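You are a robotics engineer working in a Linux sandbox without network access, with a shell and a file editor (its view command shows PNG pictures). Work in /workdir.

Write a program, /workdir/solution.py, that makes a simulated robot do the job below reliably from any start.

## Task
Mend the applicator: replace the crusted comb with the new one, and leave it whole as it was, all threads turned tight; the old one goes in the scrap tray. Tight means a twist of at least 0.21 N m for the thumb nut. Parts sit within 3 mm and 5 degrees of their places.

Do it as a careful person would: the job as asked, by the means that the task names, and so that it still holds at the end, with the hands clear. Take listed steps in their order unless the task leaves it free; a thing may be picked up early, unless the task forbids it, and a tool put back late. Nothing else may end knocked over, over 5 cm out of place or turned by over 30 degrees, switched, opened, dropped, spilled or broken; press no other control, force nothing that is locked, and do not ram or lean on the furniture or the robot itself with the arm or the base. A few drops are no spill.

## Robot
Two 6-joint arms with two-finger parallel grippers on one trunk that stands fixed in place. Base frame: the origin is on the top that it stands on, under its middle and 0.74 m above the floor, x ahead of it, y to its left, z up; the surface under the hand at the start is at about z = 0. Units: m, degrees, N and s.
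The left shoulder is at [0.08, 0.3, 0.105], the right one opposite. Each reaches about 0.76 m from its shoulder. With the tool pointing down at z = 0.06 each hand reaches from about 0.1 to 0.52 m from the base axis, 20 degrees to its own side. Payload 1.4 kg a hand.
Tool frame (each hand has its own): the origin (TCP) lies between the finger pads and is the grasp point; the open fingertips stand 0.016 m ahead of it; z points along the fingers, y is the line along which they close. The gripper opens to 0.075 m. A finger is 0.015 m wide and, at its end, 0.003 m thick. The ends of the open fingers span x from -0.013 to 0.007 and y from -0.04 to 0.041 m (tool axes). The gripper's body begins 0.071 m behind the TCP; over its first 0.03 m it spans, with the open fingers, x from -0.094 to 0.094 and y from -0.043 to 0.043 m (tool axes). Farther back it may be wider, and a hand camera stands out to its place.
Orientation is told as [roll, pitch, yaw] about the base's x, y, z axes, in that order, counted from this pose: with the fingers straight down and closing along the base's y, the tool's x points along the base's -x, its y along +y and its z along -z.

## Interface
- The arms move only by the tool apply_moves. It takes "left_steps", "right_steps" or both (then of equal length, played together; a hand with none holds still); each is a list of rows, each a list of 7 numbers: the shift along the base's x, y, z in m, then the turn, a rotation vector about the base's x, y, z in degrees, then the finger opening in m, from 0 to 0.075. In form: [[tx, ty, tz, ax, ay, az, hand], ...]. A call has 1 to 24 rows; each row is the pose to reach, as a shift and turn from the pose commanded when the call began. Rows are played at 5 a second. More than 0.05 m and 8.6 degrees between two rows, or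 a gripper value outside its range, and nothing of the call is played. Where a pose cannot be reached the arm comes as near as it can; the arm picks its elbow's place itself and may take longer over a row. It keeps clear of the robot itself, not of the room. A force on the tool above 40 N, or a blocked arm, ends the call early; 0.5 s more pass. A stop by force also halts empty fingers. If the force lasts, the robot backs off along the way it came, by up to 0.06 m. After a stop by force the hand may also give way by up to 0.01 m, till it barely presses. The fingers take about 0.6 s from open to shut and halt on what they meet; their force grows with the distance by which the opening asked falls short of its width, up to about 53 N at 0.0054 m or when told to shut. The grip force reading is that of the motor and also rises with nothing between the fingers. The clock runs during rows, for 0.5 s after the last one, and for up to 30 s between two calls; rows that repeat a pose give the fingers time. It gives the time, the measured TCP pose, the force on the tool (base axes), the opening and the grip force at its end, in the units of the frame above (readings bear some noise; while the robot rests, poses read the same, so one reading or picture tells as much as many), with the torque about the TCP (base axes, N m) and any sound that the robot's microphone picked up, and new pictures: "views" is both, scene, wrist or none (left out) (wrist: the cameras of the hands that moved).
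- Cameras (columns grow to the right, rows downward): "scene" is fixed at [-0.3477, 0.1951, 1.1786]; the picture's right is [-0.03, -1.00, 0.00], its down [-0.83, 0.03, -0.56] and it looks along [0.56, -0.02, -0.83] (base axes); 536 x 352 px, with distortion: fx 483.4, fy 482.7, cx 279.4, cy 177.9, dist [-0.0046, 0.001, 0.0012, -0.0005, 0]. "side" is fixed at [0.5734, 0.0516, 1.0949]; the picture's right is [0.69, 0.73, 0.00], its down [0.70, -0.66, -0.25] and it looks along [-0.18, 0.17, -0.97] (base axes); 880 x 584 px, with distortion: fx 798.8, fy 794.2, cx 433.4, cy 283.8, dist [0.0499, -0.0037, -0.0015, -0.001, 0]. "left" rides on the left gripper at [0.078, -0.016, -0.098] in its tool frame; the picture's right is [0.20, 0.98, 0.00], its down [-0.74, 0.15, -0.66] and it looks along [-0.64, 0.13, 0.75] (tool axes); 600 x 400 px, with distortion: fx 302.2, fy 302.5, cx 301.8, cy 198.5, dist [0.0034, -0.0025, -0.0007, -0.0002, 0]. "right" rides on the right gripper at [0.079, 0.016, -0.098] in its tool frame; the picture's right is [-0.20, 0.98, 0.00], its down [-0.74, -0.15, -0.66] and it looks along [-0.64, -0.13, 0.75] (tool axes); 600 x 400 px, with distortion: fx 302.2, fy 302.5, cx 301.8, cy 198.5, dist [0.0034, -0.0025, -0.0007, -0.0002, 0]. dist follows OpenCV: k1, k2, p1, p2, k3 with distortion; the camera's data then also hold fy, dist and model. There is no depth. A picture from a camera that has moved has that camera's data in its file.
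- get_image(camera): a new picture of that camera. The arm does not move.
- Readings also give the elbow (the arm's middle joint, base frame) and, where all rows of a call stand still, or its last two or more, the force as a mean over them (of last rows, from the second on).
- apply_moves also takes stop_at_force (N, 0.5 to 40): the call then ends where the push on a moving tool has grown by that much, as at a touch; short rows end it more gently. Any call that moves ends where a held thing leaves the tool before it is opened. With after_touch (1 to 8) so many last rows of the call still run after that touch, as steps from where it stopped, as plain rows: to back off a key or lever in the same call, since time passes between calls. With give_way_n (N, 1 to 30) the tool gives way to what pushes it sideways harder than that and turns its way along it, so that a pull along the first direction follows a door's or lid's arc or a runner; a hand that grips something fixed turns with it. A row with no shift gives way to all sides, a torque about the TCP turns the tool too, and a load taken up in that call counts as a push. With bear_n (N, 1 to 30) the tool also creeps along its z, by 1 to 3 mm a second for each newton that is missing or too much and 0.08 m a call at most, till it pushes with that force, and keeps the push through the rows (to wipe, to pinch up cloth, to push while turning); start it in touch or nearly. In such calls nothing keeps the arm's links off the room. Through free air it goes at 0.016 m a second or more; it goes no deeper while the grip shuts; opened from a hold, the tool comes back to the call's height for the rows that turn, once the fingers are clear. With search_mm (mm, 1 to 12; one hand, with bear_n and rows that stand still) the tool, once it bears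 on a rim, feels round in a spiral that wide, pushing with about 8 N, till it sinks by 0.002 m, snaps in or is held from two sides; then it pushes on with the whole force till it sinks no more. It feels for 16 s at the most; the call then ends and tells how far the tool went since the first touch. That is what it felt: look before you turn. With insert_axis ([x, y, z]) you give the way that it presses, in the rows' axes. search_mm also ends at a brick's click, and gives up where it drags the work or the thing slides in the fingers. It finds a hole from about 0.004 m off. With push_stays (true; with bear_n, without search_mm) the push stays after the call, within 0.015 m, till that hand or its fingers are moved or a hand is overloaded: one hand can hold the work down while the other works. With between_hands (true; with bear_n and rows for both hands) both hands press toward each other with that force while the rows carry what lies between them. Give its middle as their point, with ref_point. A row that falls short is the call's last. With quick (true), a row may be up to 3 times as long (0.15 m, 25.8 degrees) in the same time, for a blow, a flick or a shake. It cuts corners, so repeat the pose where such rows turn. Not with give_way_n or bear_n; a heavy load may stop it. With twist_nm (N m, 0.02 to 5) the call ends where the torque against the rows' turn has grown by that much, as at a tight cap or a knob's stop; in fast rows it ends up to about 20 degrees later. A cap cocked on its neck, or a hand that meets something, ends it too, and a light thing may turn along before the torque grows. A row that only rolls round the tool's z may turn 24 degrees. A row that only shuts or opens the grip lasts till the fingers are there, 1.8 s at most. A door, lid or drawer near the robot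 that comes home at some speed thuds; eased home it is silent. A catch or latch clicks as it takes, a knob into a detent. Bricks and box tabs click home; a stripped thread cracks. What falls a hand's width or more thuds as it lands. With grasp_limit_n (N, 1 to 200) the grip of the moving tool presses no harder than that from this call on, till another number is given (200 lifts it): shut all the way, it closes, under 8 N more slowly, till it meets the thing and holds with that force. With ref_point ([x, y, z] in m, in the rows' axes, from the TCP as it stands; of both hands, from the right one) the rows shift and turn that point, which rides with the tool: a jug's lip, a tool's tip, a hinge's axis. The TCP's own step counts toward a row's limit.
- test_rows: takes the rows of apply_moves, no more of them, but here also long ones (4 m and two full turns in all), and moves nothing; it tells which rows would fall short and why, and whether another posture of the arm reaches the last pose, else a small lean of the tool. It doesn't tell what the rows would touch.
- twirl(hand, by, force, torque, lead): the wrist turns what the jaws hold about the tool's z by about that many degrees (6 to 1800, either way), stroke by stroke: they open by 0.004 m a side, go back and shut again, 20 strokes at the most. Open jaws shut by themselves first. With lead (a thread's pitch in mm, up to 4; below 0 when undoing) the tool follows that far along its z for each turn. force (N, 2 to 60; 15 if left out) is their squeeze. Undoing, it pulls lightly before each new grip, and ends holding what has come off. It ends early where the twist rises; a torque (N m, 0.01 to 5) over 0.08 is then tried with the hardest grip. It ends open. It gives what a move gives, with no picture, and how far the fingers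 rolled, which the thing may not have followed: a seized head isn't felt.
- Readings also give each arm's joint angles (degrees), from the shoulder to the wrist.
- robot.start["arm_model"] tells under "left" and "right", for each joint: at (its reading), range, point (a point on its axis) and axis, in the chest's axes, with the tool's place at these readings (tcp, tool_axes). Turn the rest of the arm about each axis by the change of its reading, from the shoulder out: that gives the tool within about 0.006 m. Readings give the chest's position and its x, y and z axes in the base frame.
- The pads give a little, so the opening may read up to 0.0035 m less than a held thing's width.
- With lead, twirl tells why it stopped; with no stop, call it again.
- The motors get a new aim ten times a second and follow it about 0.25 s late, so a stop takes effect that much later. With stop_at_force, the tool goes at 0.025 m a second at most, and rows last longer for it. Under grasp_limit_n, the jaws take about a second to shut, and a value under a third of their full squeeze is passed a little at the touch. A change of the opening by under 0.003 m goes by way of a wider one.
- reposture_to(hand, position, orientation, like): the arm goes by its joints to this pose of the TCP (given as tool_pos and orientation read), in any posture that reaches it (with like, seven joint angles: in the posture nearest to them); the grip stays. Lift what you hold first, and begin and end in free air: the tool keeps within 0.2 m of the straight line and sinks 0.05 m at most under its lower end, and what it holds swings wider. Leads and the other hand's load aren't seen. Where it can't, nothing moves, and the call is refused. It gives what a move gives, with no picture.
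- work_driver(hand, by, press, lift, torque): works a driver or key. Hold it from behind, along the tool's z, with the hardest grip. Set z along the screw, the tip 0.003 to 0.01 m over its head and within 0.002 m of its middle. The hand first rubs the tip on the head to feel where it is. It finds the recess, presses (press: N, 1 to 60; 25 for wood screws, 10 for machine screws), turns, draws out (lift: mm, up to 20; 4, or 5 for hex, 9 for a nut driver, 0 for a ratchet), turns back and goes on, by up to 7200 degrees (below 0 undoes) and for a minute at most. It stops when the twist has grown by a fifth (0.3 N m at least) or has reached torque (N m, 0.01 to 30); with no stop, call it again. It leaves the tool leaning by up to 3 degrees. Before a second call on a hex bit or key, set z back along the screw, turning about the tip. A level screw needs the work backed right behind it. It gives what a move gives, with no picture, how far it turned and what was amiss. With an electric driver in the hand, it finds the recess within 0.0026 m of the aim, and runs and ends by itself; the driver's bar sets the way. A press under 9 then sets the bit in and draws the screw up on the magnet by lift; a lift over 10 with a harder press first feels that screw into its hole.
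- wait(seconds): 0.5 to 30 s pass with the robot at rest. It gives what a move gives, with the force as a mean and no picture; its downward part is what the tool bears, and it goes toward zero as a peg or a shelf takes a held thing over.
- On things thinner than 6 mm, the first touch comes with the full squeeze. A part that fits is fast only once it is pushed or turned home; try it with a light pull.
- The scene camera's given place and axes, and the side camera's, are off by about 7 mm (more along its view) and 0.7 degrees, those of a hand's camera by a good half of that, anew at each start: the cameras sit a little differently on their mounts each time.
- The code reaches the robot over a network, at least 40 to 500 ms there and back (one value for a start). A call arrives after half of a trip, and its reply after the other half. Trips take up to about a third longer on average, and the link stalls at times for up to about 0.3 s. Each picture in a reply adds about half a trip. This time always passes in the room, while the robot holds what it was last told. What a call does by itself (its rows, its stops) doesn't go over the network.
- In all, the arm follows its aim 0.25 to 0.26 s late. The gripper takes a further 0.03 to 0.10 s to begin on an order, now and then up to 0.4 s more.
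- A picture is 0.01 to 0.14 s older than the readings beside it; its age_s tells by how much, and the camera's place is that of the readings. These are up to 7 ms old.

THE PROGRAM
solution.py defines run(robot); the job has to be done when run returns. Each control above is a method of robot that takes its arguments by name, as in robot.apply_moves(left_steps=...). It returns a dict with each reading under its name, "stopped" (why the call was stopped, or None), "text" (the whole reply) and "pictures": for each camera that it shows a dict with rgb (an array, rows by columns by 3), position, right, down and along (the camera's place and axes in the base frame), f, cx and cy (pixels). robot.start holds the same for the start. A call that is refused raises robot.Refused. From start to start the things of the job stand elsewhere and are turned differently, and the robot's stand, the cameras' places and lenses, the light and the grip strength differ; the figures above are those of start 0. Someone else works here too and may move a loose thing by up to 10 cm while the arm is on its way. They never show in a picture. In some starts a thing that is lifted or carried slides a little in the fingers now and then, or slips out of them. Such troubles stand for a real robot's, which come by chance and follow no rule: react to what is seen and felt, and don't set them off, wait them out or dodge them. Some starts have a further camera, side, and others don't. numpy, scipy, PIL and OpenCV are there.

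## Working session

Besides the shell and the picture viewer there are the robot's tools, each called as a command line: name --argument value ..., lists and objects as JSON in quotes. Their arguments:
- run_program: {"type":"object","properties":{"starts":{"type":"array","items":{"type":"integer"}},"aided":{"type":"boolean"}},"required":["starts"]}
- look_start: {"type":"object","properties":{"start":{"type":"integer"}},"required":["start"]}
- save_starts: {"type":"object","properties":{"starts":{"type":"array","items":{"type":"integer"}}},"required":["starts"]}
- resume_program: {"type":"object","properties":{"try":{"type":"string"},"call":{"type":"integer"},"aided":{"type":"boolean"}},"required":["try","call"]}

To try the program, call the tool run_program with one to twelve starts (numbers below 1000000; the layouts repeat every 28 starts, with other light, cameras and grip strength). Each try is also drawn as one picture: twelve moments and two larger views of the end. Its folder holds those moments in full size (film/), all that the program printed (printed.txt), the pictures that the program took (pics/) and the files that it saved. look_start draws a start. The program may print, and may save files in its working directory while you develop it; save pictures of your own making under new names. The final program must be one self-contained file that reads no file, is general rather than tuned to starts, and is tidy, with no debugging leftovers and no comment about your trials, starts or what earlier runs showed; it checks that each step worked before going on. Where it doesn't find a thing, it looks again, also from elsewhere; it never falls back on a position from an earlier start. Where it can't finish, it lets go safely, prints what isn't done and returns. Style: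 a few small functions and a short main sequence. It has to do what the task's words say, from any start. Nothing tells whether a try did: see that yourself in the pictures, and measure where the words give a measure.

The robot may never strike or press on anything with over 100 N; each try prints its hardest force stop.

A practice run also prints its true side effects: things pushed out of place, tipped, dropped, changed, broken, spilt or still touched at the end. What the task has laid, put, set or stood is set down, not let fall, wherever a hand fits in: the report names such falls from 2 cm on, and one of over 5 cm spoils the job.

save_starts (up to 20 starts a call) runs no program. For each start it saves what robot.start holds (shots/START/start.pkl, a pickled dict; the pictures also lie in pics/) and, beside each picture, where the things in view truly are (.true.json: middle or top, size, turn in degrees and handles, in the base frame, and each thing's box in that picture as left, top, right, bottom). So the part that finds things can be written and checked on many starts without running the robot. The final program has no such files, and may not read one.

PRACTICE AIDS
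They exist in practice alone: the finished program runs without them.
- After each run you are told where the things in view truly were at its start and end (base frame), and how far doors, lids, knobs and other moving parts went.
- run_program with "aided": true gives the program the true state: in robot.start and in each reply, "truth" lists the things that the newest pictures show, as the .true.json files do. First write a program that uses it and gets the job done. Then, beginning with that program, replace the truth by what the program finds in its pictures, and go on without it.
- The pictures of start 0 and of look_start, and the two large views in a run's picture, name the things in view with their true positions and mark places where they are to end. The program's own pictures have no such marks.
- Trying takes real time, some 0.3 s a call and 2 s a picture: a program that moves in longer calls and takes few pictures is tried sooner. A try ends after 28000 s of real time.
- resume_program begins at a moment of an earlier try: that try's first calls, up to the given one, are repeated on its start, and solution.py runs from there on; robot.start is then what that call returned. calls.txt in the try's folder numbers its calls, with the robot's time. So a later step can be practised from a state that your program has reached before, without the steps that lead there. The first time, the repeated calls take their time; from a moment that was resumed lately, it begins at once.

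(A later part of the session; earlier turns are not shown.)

```bash
cd /workdir; cat src/b_arm.py
```

```text
# ---------------------------------------------------------------- arms

WIDE, LIMB = 75, 42  # the gripper's full opening; the radius of the arm's links


class Arm:
    """One arm. It truly stands where its joints, each off by an unknown angle, put it, give or take some slop."""
    JOINTS = [0, 1, 3, 4, 5, 6]
    FINGER_SPHERES = ((3, 1.5, 13.5, 2.5), (-6, 1.5, 12.5, 2.5), (2, 2.5, 4, 4), (-13, 2.5, 3, 4), (0, 3, -11, 6),
                      (-12, 3, -12, 6), (-24, 3, -12, 6), (-25, 6, -48, 26))

    def __init__(self, robot, side, belief):
        self.robot, self.side, self.belief, self.held, self.opening = robot, side, belief, None, WIDE
        self.mirror = np.array([1, 1 if side == 'left' else -1, 1])
        model, chest = robot.start['arm_model'][side], pose(1000 * np.array(robot.start['chest position']))
        chest[:3, :3] = np.transpose(robot.start['chest axes'])
        self.home, limits, pivots, axes = (np.array(model[k])[self.JOINTS] for k in ('at', 'range', 'point', 'axis'))
        self.low, self.high = limits[:, 0] + [3, 3, 20, 2, 3, 6], limits[:, 1] - [3, 3, 10, 2, 3, 6]
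        self.pivots, self.axes = moved(chest, 1000 * pivots), axes @ chest[:3, :3].T
        self.tool = chest @ pose(1000 * np.array(model['tcp']),
                                 Rotation.from_matrix(np.transpose(model['tool_axes'])).as_rotvec(degrees=True))
        self.levers = np.radians(np.cross(self.axes, self.tool[:3, 3] - self.pivots))
        self.offsets, self.slop = belief.add([.4, .7, .7, 2.5, 2.5, 2.5]), belief.add([3, 3, 4, .5, .5, .5])
        self.note(robot.start)
        self.aim = self.seen_at = self.read
        self.camera = Thing(belief, 'camera').put(self, inv(self.read) @ View(robot.start['pictures'][side]).pose,
                                                  [2.5, 2.5, 5, .3, .3, .3])
        outline = [line(a, b, 2) for finger in self.fingers(WIDE) for a, b in zip(finger, finger[1:])]
        self.jaws = Thing(belief, 'fingers', Shape(edges=outline)).put(self, pose(), 0)
        self.parked = self.raised(40, 230, -40)

    def note(self, reply):
        self.reply, self.width, self.torque = reply, 1000 * reply[self.side + '_opening'], reply[self.side + '_moment'][2]
        turn = Rotation.from_euler('xyz', reply[self.side + '_orientation'], degrees=True).as_rotvec(degrees=True)
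        self.read = pose(1000 * np.array(reply[self.side + '_tool_pos']), turn) @ DOWN
        self.q = np.array(reply[self.side + '_joint angles'])[self.JOINTS]
        slopes = self.slopes(self.q)
        self.q += np.linalg.solve(slopes @ slopes.T + .1 * np.eye(6), slopes @ gap(self.read, self.reading(self.q)))

    def links(self, q):
        turns = pose(self.pivots, self.axes * (q - self.home)[..., None]) @ pose(-self.pivots)
        return np.stack(list(accumulate(np.moveaxis(turns, -3, 0), np.matmul)), -3)

    def reading(self, q):
        return self.links(q)[..., -1, :, :] @ self.tool

    def slopes(self, q):
        links = self.links(q)
        axes = (links[..., :3, :3] @ self.axes[..., None])[..., 0]
        levers = (links[..., -1:, :, :] @ self.tool)[..., :3, 3] - moved(links, self.pivots[:, None])[..., 0, :]
        return np.concatenate([np.radians(np.cross(axes, levers)), axes], -1)

    def pose(self, state=None, q=None):
        """The tool's true pose."""
        state = self.belief.mean if state is None else state
        offsets, slop = state[..., self.offsets], state[..., self.slop]
        tool = self.reading((self.q if q is None else q) + offsets)
        return pose(slop[..., :3] - offsets @ self.levers) @ tool @ pose(turn=slop[..., 3:])

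    def solve(self, goals):
        """Joint angles for these true poses. Where one is out of reach, the tool leans to get there."""
        def bearing(T):
            return np.degrees(np.arctan2(T[..., 1, 3] - self.pivots[0, 1], T[..., 0, 3] - self.pivots[0, 0]))
        swing = bearing(goals) - bearing(self.tool)
        q = np.zeros(swing.shape + (6,)) + self.home
        q[..., 0] += swing * self.axes[0, 2]
        q[..., 5] = (q[..., 5] + (yaw_of(goals) - yaw_of(self.tool) - swing) * np.sign(self.axes[5, 2]) + 180) % 360 - 180
        weights = np.array([1, 1, 1, .4, .4, 3])
        for _ in range(14):
            q = q.clip(self.low, self.high)
            slopes, miss = self.slopes(q) * weights, gap(goals, self.pose(q=q)) * weights
            for _ in range(3):
                step = np.linalg.solve(slopes @ slopes.swapaxes(-1, -2) + .01 * np.eye(6), slopes @ miss[..., None])[..., 0]
                slopes = slopes * ~((q <= self.low) & (step < 0) | (q >= self.high) & (step > 0))[..., None]
            q = q + step / (abs(step).max(-1, keepdims=True) / 20).clip(1)
        return q.clip(self.low, self.high)

    def raised(self, bearing, reach, yaw):
        """Joint angles that hold the hand high over the table; the angles count outward."""
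        bearing, yaw = bearing * self.mirror[1], yaw * self.mirror[1]
        return self.solve(flat(*self.pivots[0, :2], yaw=bearing) @ flat(reach, 0, 230, yaw - bearing) @ DOWN)

    def fingers(self, opening):
        return [(finger + [0, sign * opening / 2, 0]) * self.mirror for finger, sign in zip(FINGERS, (-1, 1))]

    def spheres(self, q, opening, load=None):
        """Centres and radii of spheres that cover the arm beyond its shoulder, the hand and its load."""
        pivots = moved(self.links(q), self.pivots[:, None])[..., 0, :]
        limbs = np.stack([np.interp([1.6, 2, 2.3, 2.6, 3, 4, 5], range(6), row) for row in np.eye(6)], 1) @ pivots
        hand = [(78, -16 * self.mirror[1], -105, 28), *grid((-70, -20), (-42, 0, 42), [-98], [30]),
                *((x, sign * (opening / 2 + y), z, r) for sign in (-1, 1) for x, y, z, r in self.FINGER_SPHERES)]
        if load:
            hand += [(*point, 1) for point in moved(load.local(), load.shape.points[::16])]
        hand = np.array(hand)
        return np.concatenate([limbs, moved(self.pose(q=q), hand[:, :3])], -2), np.r_[[LIMB] * 7, hand[:, 3]]

    def view(self, picture=None):
        """A picture from the hand's camera, with the hand itself masked out."""
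        view = View(picture or self.robot.get_image(camera=self.side)['pictures'][self.side])
        way, self.seen_at = gap(self.read, self.seen_at), self.read
        self.belief.loosen(self.slop, (.5 + norm(way) / 120) * np.array([1, 1, 1, .25, .25, .25]))
        if self.width > WIDE - 1:
            EdgeFit(view, self.camera, [self.jaws], []).apply()
        hand = np.zeros_like(view.open)
        hand[int(.79 * len(hand)):] = 1
        for finger in self.fingers(self.width):
            cv2.fillPoly(hand, [np.int32(view.pixels(moved(inv(self.camera.local()), finger)))], 1)
        view.open[cv2.dilate(hand, np.ones((11, 11))) > 0] = 0
        view.pose = self.camera.pose()
        return view

    def play(self, aims, openings=None):
        """Goes through these poses, given as they will be read."""
        openings = np.broadcast_to(self.opening if openings is None else openings, len(aims))
        for part in np.array_split(np.arange(len(aims)), -(-len(aims) // 24)):
            rows = np.c_[gap(np.array(aims)[part], self.aim), openings[part]] / [1000, 1000, 1000, 1, 1, 1, 1000]
            try:
                self.note(self.robot.apply_moves(**{self.side + '_steps': rows.tolist()}))
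            except self.robot.Refused as refusal:
                raise Failed(f'a move was refused: {refusal}')
            self.aim, self.opening = aims[part[-1]], openings[part[-1]]
            if self.reply['stopped'] or any(key.startswith(self.side + ' hand') for key in self.reply):
                self.aim = self.read
                raise Failed(self.reply['stopped'] or 'the arm fell short')

    def follow(self, path, pace=30, opening=None):
        """Goes along a path of joint angles, by about this many mm a row."""
        fine = np.stack([np.interp(np.linspace(0, len(path) - 1, 2000), range(len(path)), q) for q in np.transpose(path)], 1)
        aims = self.reading(fine)
        aims = nudged(aims, np.linspace(gap(self.aim, aims[0]), 0, len(aims)))
        steps = gap(aims[1:], aims[:-1])
        rows = np.cumsum(np.maximum(norm(steps[:, :3], axis=1) / pace, norm(steps[:, 3:], axis=1) / 7.5) + 1e-9)
        ends = np.linspace(0, rows[-1], int(rows[-1]) + 2)[1:]
        self.play(aims[1 + np.searchsorted(rows, ends).clip(None, len(rows) - 1)], opening)

    def slide(self, goal, pace=15, opening=None):
        """Goes straight to a true pose."""
        way = np.linspace(0, gap(goal, self.pose()), 5)[1:]
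        self.follow([self.q, *self.solve(nudged(self.pose(), way))], pace, opening)

    def rise(self, height, pace=15):
        self.slide(flat(z=height) @ self.pose(), pace)

    def allow_for(self, miss):
        """From now on, leads every aim by most of what the arm has just missed one by."""
        self.aim = nudged(self.aim, .6 * miss.clip(-4, 4))

    def settle(self, goal, within=1.5):
        """Goes to a true pose, and makes up for what friction and load leave over."""
        self.slide(goal)
        for _ in range(5):
            miss = gap(self.read, self.reading(self.solve(goal)))
            if norm(miss * [1, 1, .5, .5, .5, 1]) < within:
                return
            self.allow_for(miss)
            self.slide(goal)

    def grip(self, opening):
        self.play([self.aim], opening)
```

```bash
cd /workdir; cat src/c_job.py
```

```text
# ---------------------------------------------------------------- the bench

# How unsure a pose is, along and about the thing's own axes.
SPOTTED, LAID, SEATED = [9, 9, .2, .2, .2, 6], [4, 4, .2, .2, .2, 3], [.8, .8, .1, .1, .05, .5]
THREADED, IN_HAND = [.3, .3, 2, .3, .3, 0], np.array([3, 1, 3, 1.5, 3, 1])
TUMBLED, ASKEW = [6, 6, 6, 10, 8, 6], [2, 2, 2, 3, 3, 2]

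# The y and z where a part is pinched and its width there; and the turns that leave it looking the same.
GRIPS = {COMB: (29, 16, 10), BAR: (0, 12, 26), NUT: (0, 12.5, 29.5)}
TWINS = {COMB: flat(yaw=[0]), BAR: flat(yaw=[0, 180]), NUT: flat(yaw=range(0, 360, 15))}


class Bench:
    """The things and the arms: finding, looking, and getting about without touching anything."""

    def __init__(self, robot):
        self.robot, self.belief = robot, Belief()
        thing = partial(Thing, self.belief)
        self.arms = [Arm(robot, side, self.belief) for side in ('left', 'right')]
        self.worker = self.busy = self.arms[0]
        self.body, self.fitting = thing('applicator', BODY), thing('fitting', FITTING, 'brass')
        self.old = thing('crusted comb', COMB, 'grey', flat(z=COMB_SEAT))
        self.new = thing('new comb', COMB, 'orange', flat(z=COMB_SEAT))
        self.bar = thing('clamp bar', BAR, 'dark', flat(z=BAR_SEAT))
        self.nuts = [thing(name, NUT, 'brass', flat(x, 0, THREAD_END)) for name, x in zip(('first nut', 'second nut'), STUDS)]
        self.tray, self.leaflet = thing('scrap tray', TRAY, 'red'), thing('leaflet', LEAFLET, 'white')
        feet = [[(x - a, y - b, 0), (x + a, y + b, top)] for x, y, _ in (arm.pivots[0] for arm in self.arms)
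                for a, b, top in ((38, 102, 8), (42, 42, 150))]
        self.stand = thing('robot', Shape(feet, [(0, 0, 0, 45, 48), (-10, 0, 45, 900, 36)])).put(None, pose(), 0)
        self.things = [self.body, self.fitting, self.old, self.new, self.bar, *self.nuts, self.tray, self.leaflet, self.stand]
        self.earlier_camera = thing('camera')
        self.frames = {arm: arm.view(robot.start['pictures'][arm.side]) for arm in self.arms}
        self.fixed = [name for name in robot.start['pictures'] if name not in ('left', 'right')]
        self.views = [View(robot.start['pictures'][name]) for name in self.fixed]

    def standing(self, *but):
        return [t for t in self.things if t.rest is not None and t.parent not in self.arms and t not in but]

    def assembly(self):
        return [t for t in self.standing() if self.body in (t, t.parent)]

    def group(self, thing):
        return self.assembly() if thing in self.assembly() else [thing]

    def distance(self, points, *but):
        return np.min([t.shape.distance(moved(inv(t.pose()), points)) for t in self.standing(*but)], 0)

    # ------------------------------------------------------------ getting about

    def clearance(self, arm, centres, radii, *but):
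        """The room around each of the arm's spheres. The other arm makes way if it is out."""
        other = self.arms[self.arms[0] is arm]
        others, their_radii = other.spheres(other.parked if other is self.busy else other.q, WIDE)
        between = (cdist(centres.reshape(-1, 3), others) - their_radii).min(-1).reshape(centres.shape[:-1])
        shoulder = np.where(radii < LIMB, norm(centres[..., :2] - arm.pivots[0, :2], axis=-1) - 50, np.inf)
        return np.min([self.distance(centres, *but), between - 15, shoulder, centres[..., 2]], 0) - radii

    def effort(self, arm, goals, opening, *but):
        """How awkward these tool poses are for the arm; infinite where it cannot take them."""
        lean, efforts = 180 - tilt_of(goals), np.full(goals.shape[:-2], np.inf)
        steep = lean < 47
        if steep.any():
            q = arm.solve(goals[steep])
            centres, radii = arm.spheres(q, opening)
            room = (self.clearance(arm, centres, radii + 12 * (radii == LIMB), *but) * np.where(radii < 8, 8, 1)).min(-1)
            cramp = (1 - np.minimum(q - arm.low, arm.high - q) / [9, 9, 15, 3, 9, 15]).clip(0).sum(-1)
            effort = (30 - room).clip(0) ** 2 / 11 + 8 * cramp + lean[steep] + abs(q - arm.q).max(-1) / 15
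            efforts[steep] = np.where((room > 3) & (abs(gap(goals[steep], arm.pose(q=q))).max(-1) < .5), effort, np.inf)
        return efforts + 60 * (arm is not self.worker)

    def travel(self, arm, goal, opening=WIDE):
        """Goes to these joint angles by a way that keeps clear of everything. A loaded hand stays shut."""
        if arm is not self.busy:
            self.travel(self.busy, self.busy.parked)
        self.busy, opening = arm, 0 if arm.held else opening
        shares, best = np.linspace(0, 1, 25)[:, None], np.zeros((1, 3, 6))
        straight, bends = arm.q + shares * (goal - arm.q), np.sin(np.pi * shares ** [.5, 1, 2])
        for spread, enough in zip((0, 14, 8, 5, 3, 40, 25, 14, 8, 5), [25] * 4 + [14] * 6):
            tries = np.r_[best, best + RANDOM.normal(0, spread, (30 * (spread > 0), 3, 6)) * [.4, 1, 1, .5, .1, .4]]
            paths = (straight + bends @ tries).clip(np.minimum(arm.low, arm.q), np.maximum(arm.high, arm.q))
            centres, radii = arm.spheres(paths, max(arm.width, opening), arm.held)
            room = self.clearance(arm, centres, radii).min(-1)
            length = norm(np.diff(centres, axis=1), axis=-1).max(-1)
            pick = (length * (1 + ((30 - room[:, 1:]).clip(0) / 8) ** 3)).sum(1).argmin()
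            best, room = tries[[pick]], room[pick]
            if room.min() > min(enough, room[0] - 1, room[-1] - 1):
                break
        if room.min() < min(3, room[0] - 3, room[-1] - 3):
            raise Failed('there is no clear way for the arm')
        arm.follow(paths[pick], 20 if arm.held else 30, opening)

    # ------------------------------------------------------------ measuring

    def fit(self, view, camera, things):
        blockers = [t for t in self.things if t.rest is not None and t not in (self.leaflet, self.stand)]
        return EdgeFit(view, camera, things, blockers)

    @staticmethod
    def holds(arm, thing):
        return -4 < arm.width - GRIPS[thing.shape][2] < 2.5

    def look(self, arm, thing=None):
        """Measures what the hand holds, and the thing. Fails if either is not where it was."""
        view, held = arm.view(), arm.held
        if held and not self.holds(arm, held):
            raise Failed(f'the {held.name} is not in the hand')
        for doubt in (IN_HAND, 3 * IN_HAND) if held else ():
            if self.fit(view, arm.camera, [held.put(arm, held.local(), doubt)]).apply():
                break
        if thing:
            for part in self.group(thing):
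                if part.parent:
                    part.put(part.parent, part.rest, part.doubt)
                elif part is not self.body:
                    self.belief.loosen(part.slot, part.doubt)
            seen = self.fit(view, arm.camera, self.group(thing)).apply()
            view.pose = arm.camera.pose()
            if thing is not self.body and not (seen and self.shows(view, arm, thing)):
                raise Failed(f'the {thing.name} is not where it was')
        return view

    def shows(self, view, arm, thing):
        """Whether the thing's own edges are where they should be, and on the table its colour as well."""
        colour = view.share_of(thing.colour, moved(thing.pose(), thing.shape.marks[0][2]))
        plain = thing.parent is None and thing not in (self.old, self.tray)
        return self.fit(view, arm.camera, [thing]).share() > .3 and (colour > .6 or not plain)

    def viewpoint(self, thing, heights=(135, 175), away_from=None):
        """The arm and the joint angles that show most of the thing."""
        place, choices = thing.pose(), []
        back, height, yaw = grid((0, .15, .3), heights, range(0, 360, 20)).T
        for arm in self.arms:
            x, y = (place[:2, 3] + back[:, None] * (arm.pivots[0, :2] - place[:2, 3])).T
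            q = arm.solve(flat(x, y, height, yaw + RANDOM.uniform(0, 20)) @ DOWN)
            cameras, frame = arm.pose(q=q) @ arm.camera.local(), self.frames[arm]
            points = moved(inv(cameras) @ place, thing.shape.marks[-1][2])
            merit = (frame.open[frame.index(frame.pixels(points))].mean(1) - points[..., 2].mean(1) / 600
                     - (25 - self.clearance(arm, *arm.spheres(q, WIDE)).min(-1)).clip(0) / 15 - .6 * (arm is not self.worker))
            merit -= .5 * self.hidden(cameras[:, :3, 3], thing.middle() + [0, 0, 5], *self.group(thing))
            if away_from:
                merit += norm((cameras - away_from.pose)[:, :3, 3], axis=1).clip(0, 130) / 300
            choices.append((merit.max(), arm, q[merit.argmax()]))
        return max(choices, key=itemgetter(0))[1:]

    def inspect(self, *things):
        arm, q = self.viewpoint(things[0])
        self.travel(arm, q)
        for thing in things:
            self.look(arm, thing)

    # ------------------------------------------------------------ finding

    def hidden(self, points, eye, *but):
        return np.any([t.shape.hides(moved(inv(t.pose()), points), moved(inv(t.pose()), eye[None])[0])
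                       for t in self.standing(*but)], 0)

    def vacant(self, thing, points, eye):
        """Whether the thing may be at these points: neither in another one nor in line with one of its colour."""
        vacant = self.distance(points, *self.group(thing), self.tray) > 2
        for other in self.standing(*self.group(thing)):
            if other.colour == thing.colour:
                way, rays = other.middle() - eye, (points - eye) / norm(points - eye, axis=-1, keepdims=True)
                vacant &= norm(np.cross(rays, way), axis=-1) > 15 + norm(way) / 70
        return vacant

    def spot(self, thing, views, fallen=False):
        """The likeness and the pose of the thing's likeliest place, by its colours in all these pictures."""
        def possible(points):
            borne = not fallen or (points[..., 2] > 3) & (np.minimum(points[..., 2], self.distance(points, thing)) < 40)
            return self.vacant(thing, points, eye) & borne

        def scores(poses):
            likeness = np.mean([view.likeness(thing, poses) for view in views], 0)
            return likeness * possible(moved(poses, thing.shape.middle[None])[..., 0, :])
        eye, (colour, _, points) = views[0].pose[:3, 3], thing.shape.marks[0]
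        cells = np.mgrid[-50:900:4., -650:750:4., :70 * fallen + 1:33].reshape(3, -1).T + [0, 0, points[:, 2].mean()]
        cells = cells[views[0].colour_at(thing.colour if colour == 'own' else colour, cells) > .5]
        cells = cells[possible(cells) & ~self.hidden(cells, eye, *self.group(thing), self.tray)]
        if not len(cells):
            return 0, None
        tries = flat(yaw=RANDOM.uniform(0, 360, 6000))
        tries[:, :3, 3] = RANDOM.choice(cells, 6000) - moved(tries, RANDOM.choice(points, 6000)[:, None])[:, 0]
        tries[:, 2, 3] *= fallen
        tries = tries[np.argsort(-scores(tries))[:40]]
        for spread in (14, 14, 10, 10, 7, 7, 4, 4, 2)[::2 - fallen]:
            steps = RANDOM.normal(0, spread, (40, 40, 6)) * [1, 1, fallen, 0, .4 * fallen, .6]
            steps[:, :2] = [[0] * 6, [0] * 5 + [180]]
            near = tries[:, None] @ pose(steps[..., :3], steps[..., 3:])
            likeness = scores(near)
            tries = near[range(40), likeness.argmax(1)]
        return likeness.max(), tries[likeness.max(1).argmax()]

    def sightings(self, thing, views, least, fallen=False):
        found = sorted((self.spot(thing, [view], fallen) for view in views), key=itemgetter(0), reverse=True)
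        return [place for likeness, place in found if likeness > least]

    def surveys(self):
        """Fresh pictures, each time with the arm somewhere else."""
        for stand in ((40, 230, -40), (-25, 220, -25), (-55, 250, -55), (15, 220, 15), (0, 300, -90)):
            with suppress(Failed):
                self.travel(self.worker, self.worker.raised(*stand))
            yield [self.worker.view(), *(View(self.robot.get_image(camera=name)['pictures'][name]) for name in self.fixed)]

    def make_out(self, thing, guesses, doubt, pictures):
        """Takes the guess at the thing's pose that fits best to these views and cameras. False if none does."""
        before, outcomes = self.belief.state(), []
        for guess in guesses:
            self.belief.restore(before)
            things = self.group(thing.put(None, guess, doubt))
            merits = [self.fit(*picture, things).apply() for picture in pictures]
            outcomes.append((sum(merits) * all(merits), guess, self.belief.state()))
        merit, thing.rest, after = max(outcomes, key=itemgetter(0))
        self.belief.restore(after if merit else before)
        return merit > 0

    def recognise(self, thing, fallen):
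        """Looks for the thing from above its supposed place; if it may have fallen, from two sides."""
        arm, q = self.viewpoint(thing)
        self.travel(arm, q)
        views = [arm.view()]
        likeness, place = self.spot(thing, views, fallen)
        if fallen and likeness > .3:
            views = []
            for _ in range(2):
                arm, q = self.viewpoint(thing.put(None, place, TUMBLED), (75, 105, 135, 175), *views)
                self.travel(arm, q)
                views.append(self.look(arm, self.body))
            likeness, place = self.spot(thing, views, fallen)
        cameras = [self.earlier_camera.put(None, views[0].pose, [2, 2, 2, .7, .7, .7]), arm.camera][-len(views):]
        turns = pose(thing.shape.middle) @ (ATTITUDES if thing.shape is NUT else TWINS[BAR]) @ pose(-thing.shape.middle)
        return likeness > .3 and self.make_out(thing, place @ turns, TUMBLED if fallen else SPOTTED, list(zip(views, cameras)))

    def find(self, thing, fallen=False):
        """Looks where the thing was; failing that, spots it from afar and makes sure of it from close by."""
        former = [] if thing.rest is None else [thing.pose()]
        spotted = (place for views in self.surveys() for place in self.sightings(thing, views, .35, fallen)[:2])
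        for place in chain(former, spotted):
            with suppress(Failed):
                if self.recognise(thing.put(None, place, SPOTTED), fallen):
                    return
        raise Failed(f'the {thing.name} was not found')

    def survey(self):
        """Spots the leaflet, which is only in the way, and finds the tray, the applicator and the new comb."""
        for views in self.surveys():
            self.views += views
            for thing in (self.leaflet, self.body, self.tray, self.new):
                for place in self.sightings(thing, self.views, .5)[:1]:
                    thing.put(None, place, SPOTTED)
            if self.body.rest is not None and self.leaflet.rest is not None:
                break
        if self.body.rest is None:
            raise Failed('the applicator was not found')
        self.fitting.put(self.body, pose((0, 0, 30), (-90, 0, 0)), [.2, .5, .5, 0, 0, 0])
        for part in (self.old, self.bar):
            part.put(self.body, part.seat, SEATED)
        for nut, x in zip(self.nuts, STUDS):
            nut.put(self.body, flat(x, 0, NUT_SEAT), .2)
        for thing in (self.tray, self.body, self.new):
            self.find(thing)
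```

```bash
cd /workdir; head -c 29000 src/d_steps.py
```

```text
# ---------------------------------------------------------------- the steps

PINCH = 8  # how far ahead of the tool's origin the fingers pinch
OVER_RIB = 96  # the height from which the fingers clear the comb's rib
TIGHT, TIGHT_ENOUGH = .42, .3  # N m: the twist to aim for, and the least that surely is over the 0.21 asked
PROBES = [(0, 0)] * 3 + [(1.7 * np.cos(a), 1.7 * np.sin(a)) for a in np.radians([0, 120, 240, 60, 180, 300])]


class Job(Bench):
    """Taking parts, putting them down, and turning the nuts."""

    def __init__(self, robot):
        super().__init__(robot)
        self.shunned, self.tight, self.mishaps = [], [], 0

    # ------------------------------------------------------------ choosing

    def grasps(self, thing, plain):
        """Tool poses in the part's axes, and a cost for each. A plain grasp is upright and keeps a hole in view."""
        if plain:
            options = [0 if thing.shape is NUT else 20], [0], [0]
        elif thing.shape is NUT:
            options = [0], range(-180, 180, 10), (0, 4, 7)
        else:
            options = range(-60, 61, 20), range(-32, 33, 8), [0]
        along, lean, short, yaw = grid(*options, (0, 180)).T
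        grasps = flat(0, *GRIPS[thing.shape][:2], yaw) @ flat(-along) @ pitched(lean) @ flat(z=PINCH + short) @ DOWN
        return grasps, abs(along - 5) / 2 + 7 * short

    def gape(self, thing):
        return GRIPS[thing.shape][2] + (14 if thing.doubt is LAID or thing.shape is COMB else 9)

    def table_places(self, thing):
        """Poses on bare table near the applicator, and a cost for each. A nut is stood as upright as it can be."""
        cells = np.moveaxis(np.mgrid[-800:1100:8., -800:1100:8., :1], 0, -1)[:, :, 0]
        bare = np.max([view.colour_at('table', cells) for view in self.views], 0)
        bearing, reach, yaw = RANDOM.uniform([-95, 150, 0], [95, 560, 360], (20000, 3)).T
        places = flat(*self.worker.pivots[0, :2], yaw=bearing) @ flat(reach, yaw=yaw)
        under = moved(places, np.vstack([marks for _, _, marks in thing.shape.marks])) - cells[0, 0]
        under = tuple(np.rint(under[..., :2] / 8).astype(int).T)
        room = self.distance(cells + [0, 0, 8], thing)[under].min(0)
        costs = abs(reach - 290) / 8 + (45 - room).clip(0) + 300 * (1 - bare[under].mean(0))
        costs += norm((places - thing.pose())[:, :3, 3], axis=1) / 10 + (abs(inv(self.body.pose()) @ places)[:, 1, 3] - 220).clip(0)
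        costs += sum((100 - norm(places[:, :3, 3] - spot, axis=1)).clip(0) for spot in self.shunned)
        best = np.argsort(costs + 1000 * (room < 10))[(np.arange(150) ** 1.35).astype(int)]
        best = best[room[best] >= 10]
        if thing in (self.bar, self.new):
            grasps, gape = self.grasps(thing, True)[0], self.gape(thing)
            later = self.effort(self.worker, self.body.pose() @ thing.seat @ grasps, gape, thing, *self.assembly())
            costs[best] += (later + self.effort(self.worker, places[best, None] @ grasps, gape, thing)).min(1).clip(0, 300)
        tilts = np.array([0, -20, 20, -45, 45, -90, 90, -105, 105, 180] if thing.shape is NUT else [0])
        tilts = tilts[abs(tilts) < tilt_of(thing.pose()) + 10]
        return (thing.shape.grounded(places[best, None] @ pitched(tilts)).reshape(-1, 4, 4),
                (costs[best, None] + 3 * abs(tilts)).ravel())

    def tray_places(self, thing):
        x, y, yaw = grid((-10, 0, 10), (-10, 0, 10), (0, 180)).T
        return self.tray.pose() @ flat(x, y, TRAY_FLOOR, yaw) @ flat(y=-thing.shape.middle[1]), abs(x) + abs(y)

    def plan(self, thing, places, costs=0, mounting=False):
        """The easiest arm, grasp and place for moving the part; None if there is none."""
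        grasps, fuss = self.grasps(thing, mounting)
        fuss = fuss + RANDOM.uniform(0, 8 * self.mishaps, len(fuss))
        twins, best, choice = TWINS[NUT if thing.shape is NUT else COMB], np.inf, None
        for arm in [self.worker] if mounting else self.arms:
            taking = fuss + self.effort(arm, thing.pose() @ twins[:, None] @ grasps, self.gape(thing), *self.group(thing))
            usable = [j for j in np.argsort(taking.min(0))[:40] if taking[:, j].min() < best]
            if usable and len(places):
                putting = self.effort(arm, places @ grasps[usable, None], self.gape(thing), thing, *self.assembly() * mounting)
                total = taking.min(0)[usable, None] + putting + costs
                j, i = np.unravel_index(total.argmin(), total.shape)
                twin = twins[taking[:, usable[j]].argmin()]
                if total[j, i] < best:
                    best, choice = total[j, i], (arm, twin @ grasps[usable[j]], places[i] @ inv(twin))
        return choice

    def plan_mounting(self, thing):
        return self.plan(thing, self.body.pose() @ thing.seat @ TWINS[thing.shape], mounting=True)

    # ------------------------------------------------------------ carrying

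    def reach_for(self, arm, thing, grasp):
        """Brings the open fingers around the part, and looks at each stage whether it is still there."""
        self.travel(arm, arm.solve(flat(z=50) @ thing.pose() @ grasp), self.gape(thing))
        for height in (22, 0, 0):
            self.look(arm, thing)
            arm.settle(flat(z=height) @ thing.pose() @ grasp)

    def take(self, arm, thing):
        arm.grip(0)
        if not self.holds(arm, thing):
            raise Failed(f'the fingers missed the {thing.name}')
        arm.held = thing.put(arm, inv(arm.pose()) @ thing.pose(), IN_HAND)
        arm.rise(np.clip(STUD_TOP + 20 - thing.pose()[2, 3], 15, 45), 8)
        self.look(arm)

    def release(self, arm, parent, rest, doubt):
        thing, arm.held = arm.held.put(parent, rest, doubt), None
        arm.grip(self.gape(thing))
        arm.rise(45)

    def set_down(self, arm, place):
        """Lays the held part on the table or in the tray, if the place looks free from just above it."""
        thing = arm.held
        self.travel(arm, arm.solve(flat(z=45) @ place @ inv(thing.local())))
        view = self.look(arm)
        ground = moved(flat(*place[:2, 3], 0, yaw_of(place)), thing.shape.marks[1][2] * [1, 1, 0])
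        ground = ground[~thing.shape.hides(moved(inv(thing.pose()), ground), (inv(thing.pose()) @ view.pose)[:3, 3], -4)]
        if view.share_of('red' if self.in_tray(place[:3, 3]) else 'table', ground) < .6:
            self.shunned.append(place[:3, 3])
            raise Failed(f'the place for the {thing.name} is not free')
        arm.slide(flat(z=-3) @ place @ inv(thing.local()), 7)
        if moved(thing.pose(), thing.shape.points)[:, 2].min() > 12:
            self.shunned.append(place[:3, 3])
            raise Failed(f'the {thing.name} did not come down')
        self.release(arm, None, flat(*(thing.pose() - place)[:2, 3]) @ place, LAID)
        if tilt_of(place) > 5:
            return self.find_again(thing)
        self.look(arm, thing)

    def lay_aside(self, arm):
        places, costs = self.table_places(arm.held)
        costs = costs + self.effort(arm, places @ inv(arm.held.local()), self.gape(arm.held))
        if not np.isfinite(costs).any():
            raise Failed(f'there is no place for the {arm.held.name}')
        self.set_down(arm, places[costs.argmin()])

    def carry(self, thing, choice=None):
        """Moves the part as planned, or else to a handy place on the table."""
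        choice = choice or self.plan(thing, *self.table_places(thing))
        if not choice:
            raise Failed(f'no hand can get at the {thing.name}')
        arm, grasp, place = choice
        self.reach_for(arm, thing, grasp)
        self.take(arm, thing)
        self.set_down(arm, place)

    def lower_on_studs(self, arm, seat):
        """Lines the held part's holes up with the studs and lowers it to this pose on the body."""
        thing = arm.held

        def tool(x, y, z):
            return self.body.pose() @ flat(x, y, z - seat[2, 3]) @ seat @ inv(thing.local())

        def press(x, y, z, pace):
            arm.slide(tool(x, y, z), pace)
            self.look(arm, self.body)
            return (inv(self.body.pose()) @ thing.pose())[2, 3]
        self.travel(arm, arm.solve(tool(0, -18 - thing.shape.points[:, 1].max(), STUD_TOP + 14)))
        self.look(arm, self.body)
        arm.settle(tool(0, 0, STUD_TOP + 11))
        self.look(arm, self.body)
        for x, y in PROBES:
            arm.slide(tool(x, y, STUD_TOP + 8), 5)
            if press(x, y, STUD_TOP - 9, 2) < STUD_TOP - 2.5 and press(x, y, seat[2, 3] - 5, 4) < seat[2, 3] + 2.3:
                return
            arm.allow_for(gap(arm.pose(), tool(x, y, STUD_TOP)) * [1, 1, 0, 0, 0, 1])
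        raise Failed(f'the {thing.name} does not go on the studs')

    # ------------------------------------------------------------ turning the nuts

    def reach_for_nut(self, arm, nut, way):
        """Brings the fingers around the nut; gives the hand's yaws for its longest stroke (way 1: anticlockwise)."""
        for rows in (10, 8, 6, 4):
            yaws = np.arange(0, 360, 5)[:, None] + way * 23 * np.arange(rows + 1)
            effort = self.effort(arm, self.body.pose() @ flat(nut.seat[0, 3], 0, 100, yaws) @ DOWN, 40, *self.assembly()).sum(1)
            if effort.min() < np.inf:
                self.reach_for(arm, nut, flat(0, 0, self.nut_grasp(nut) - nut.rest[2, 3], yaws[effort.argmin(), 0]) @ DOWN)
                return yaws[effort.argmin()]
        raise Failed(f'there is no room to turn the {nut.name}')

    @staticmethod
    def nut_grasp(nut):
        return max(nut.rest[2, 3] + GRIPS[NUT][1] + PINCH, OVER_RIB)

    def rolls(self, arm, nut, yaws, lead=PITCH):
        """Aims that follow the nut along its thread while the hand rolls through these yaws, and hardly shifts."""
        heights = self.nut_grasp(nut) + lead * (yaws - yaws[0]) / 360
        aims = arm.reading(arm.solve(self.body.pose() @ flat(nut.seat[0, 3], 0, heights, yaws) @ DOWN))
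        middle, shifts = len(yaws) // 2, aims[:, :3, 3] - aims[:, :3, 3].mean(0)
        aims[:, :3, :3] = (aims[middle] @ flat(yaw=yaws[middle] - yaws))[:, :3, :3]
        aims[:, :3, 3] -= shifts * (1 - 1.8 / max(1.8, *norm(np.diff(shifts, axis=0), axis=1)))
        return aims

    def wind_back(self, arm, nut, aims):
        """Lets go of the nut and rolls back along these aims to the first."""
        now = norm(gap(aims, arm.aim)[:, 3:], axis=1).argmin()
        arm.play([arm.aim, nudged(arm.aim, gap(aims[now], arm.aim) / 2), *aims[now::-1]], self.gape(nut))
        arm.allow_for(gap(arm.read, aims[0]) * [0, 0, 1, 0, 0, 0])

    def stroke(self, arm, nut, yaws, squeeze, lead=PITCH, wary=False):
        """Turns the nut through these yaws. A wary stroke goes bit by bit, and tells if the nut began to resist."""
        aims = self.rolls(arm, nut, yaws, lead)
        self.wind_back(arm, nut, aims)
        friction = max(-arm.torque, .08)
        arm.play(aims[[0, 0, 0]], [arm.opening] * 2 + [GRIPS[NUT][2] - squeeze])
        for part in np.array_split(aims[1:], len(aims) // 2 if wary else 1):
            arm.play(part)
            if not self.holds(arm, nut):
                raise Failed(f'the fingers missed the {nut.name}')
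            if wary and arm.torque > friction + .13:
                return True
        height = np.clip(nut.rest[2, 3] + PITCH * (yaws[-1] - yaws[0]) / 360, NUT_SEAT, THREAD_END)
        nut.put(self.body, flat(nut.seat[0, 3], 0, height), THREADED)

    def unscrew(self, arm, nut):
        """Turns the nut until a light pull takes it along, and lifts it off."""
        yaws = self.reach_for_nut(arm, nut, 1)
        for count in range(int(12 * 360 / np.ptp(yaws))):
            self.stroke(arm, nut, yaws, 12 if count < 2 else 5)
            if nut.rest[2, 3] == THREAD_END:
                aim, height = arm.aim, arm.read[2, 3]
                arm.play(flat(z=[4, 9, 14]) @ aim)
                if arm.read[2, 3] > height + 4:
                    nut.put(self.body, flat(z=arm.read[2, 3] - height) @ nut.rest, THREADED)
                    return self.take(arm, nut)
                arm.play([aim])
        raise Failed(f'the {nut.name} does not come off')

    def twist(self, arm, nut, yaws):
        """Turns the nut by small steps with the hardest grip. Gives the twist that it took, beyond the wrist's friction."""
        self.wind_back(arm, nut, self.rolls(arm, nut, yaws))
        aims, twists = self.rolls(arm, nut, yaws[0] - 4 * np.arange(1, 18)), []
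        arm.play(aims[[0, 1, 2, 2, 2]])
        friction = max(arm.torque, 0)
        arm.grip(0)
        for aim in aims[3:]:
            arm.play([aim] * 3)
            twists.append(arm.torque - friction)
            if twists[-1] > TIGHT or len(twists) > 3 and max(twists) < .12:
                break
        return max(twists) * self.holds(arm, nut)

    def screw_down(self, arm, nut):
        """Runs the nut down till it resists, turns it tight, and checks that it lies on the bar."""
        yaws = self.reach_for_nut(arm, nut, -1)
        for _ in range(int(10 * 360 / np.ptp(yaws))):
            lead = 3 * PITCH if nut.rest[2, 3] > THREAD_END - 2 else PITCH
            if self.stroke(arm, nut, yaws, 4.5, lead, wary=True) and self.twist(arm, nut, yaws) > TIGHT_ENOUGH:
                arm.grip(self.gape(nut))
                arm.rise(30)
                self.look(arm, nut.put(self.body, flat(nut.seat[0, 3], 0, NUT_SEAT), THREADED))
                if nut.local()[2, 3] < NUT_SEAT + 3:
                    return self.tight.append(nut)
                break
        raise Failed(f'the {nut.name} does not run down its thread')

    # ------------------------------------------------------------ mishaps

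    def in_tray(self, points):
        return (abs(moved(inv(self.tray.pose()), np.atleast_2d(points))[:, :2]) < TRAY.points[:, :2].max(0)).all()

    def find_again(self, thing):
        """Finds a part that fell or was moved, and notes whether it lies on its studs, flat, or askew."""
        def apart(a, b):
            return norm(moved(a, thing.shape.points) - moved(b, thing.shape.points), axis=-1).max(-1)
        former = flat(*thing.pose()[:2, 3], 0, yaw_of(thing.pose()))
        self.find(thing.put(None, former, TUMBLED), fallen=True)
        twins = thing.pose() @ TWINS[thing.shape]
        place = twins[norm(gap(twins, former)[:, 3:], axis=1).argmin()]
        level = flat(*place[:2, 3], TRAY_FLOOR * self.in_tray(place[:3, 3]), yaw_of(place))
        seat = self.body.pose() @ thing.seat
        if thing.shape is NUT and norm(thing.middle() - seat[:3, 3] - [0, 0, 7]) < 13:
            height = np.clip(thing.middle()[2] - NUT.middle[2], NUT_SEAT, THREAD_END)
            thing.put(self.body, flat(thing.seat[0, 3], 0, height), THREADED)
        elif apart(twins, seat).min() < 5:
            thing.put(self.body, thing.seat, SEATED)
        elif apart(place, level) < 7:
            thing.put(None, level, LAID)
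        else:
            grounded = thing.shape.grounded(place)
            thing.put(None, grounded if (place - grounded)[2, 3] < 3.5 else place, ASKEW)

    def free_hand(self):
        """Lays aside what the hand still holds, or else opens it, and takes it up out of the way."""
        arm = self.busy
        if arm.held and not self.holds(arm, arm.held):
            arm.held.put(None, arm.held.pose(), TUMBLED)
            arm.held = None
        if not arm.held and arm.opening < arm.width - 1:
            arm.grip(min(arm.width + 9, WIDE))
        arm.rise(np.clip(135 - arm.pose()[2, 3], 1, 50), 8)
        if arm.held:
            self.look(arm)
            self.lay_aside(arm)

    def see_to(self, step, thing):
        """Repeats a step till it tells that it is done. After a mishap it first finds the part again."""
        mishap, self.mishaps = None, 0
        for _ in range(14):
            try:
                if mishap:
                    self.free_hand()
                    if thing is self.old:
                        self.find(self.tray)
                    self.find_again(thing)
                    mishap = None
                if step(thing):
                    return
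            except Failed as failure:
                mishap, self.mishaps = failure, self.mishaps + 1
        raise mishap or Failed(f'the {thing.name} cannot be brought to its place')

    # ------------------------------------------------------------ steps: each gets one move further, or tells that it is done

    def lay_ready(self, thing):
        return self.plan_mounting(thing) or self.carry(thing)

    def take_off(self, thing):
        if thing.parent is self.body and thing.shape is NUT:
            self.unscrew(self.worker, thing)
            return self.lay_aside(self.worker)
        if thing.doubt is LAID and not self.in_tray(thing.middle()):
            return True
        self.carry(thing)

    def scrap(self, thing):
        if thing.parent is None and self.in_tray(thing.middle()):
            self.inspect(self.tray, thing)
            if self.in_tray(moved(thing.pose(), thing.shape.points)):
                return True
        self.carry(thing, self.plan(thing, *self.tray_places(thing)))

    def put_on(self, thing):
        if thing.parent is self.body:
            if thing.shape is NUT and thing not in self.tight:
                return self.screw_down(self.worker, thing)
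            self.inspect(self.body, thing)
            return True
        choice = self.plan_mounting(thing)
        if not choice:
            return self.carry(thing)
        arm, grasp, seat = choice
        seat = inv(self.body.pose()) @ seat
        self.reach_for(arm, thing, grasp)
        self.take(arm, thing)
        self.lower_on_studs(arm, seat)
        self.release(arm, self.body, thing.seat, THREADED if thing.shape is NUT else SEATED)
```

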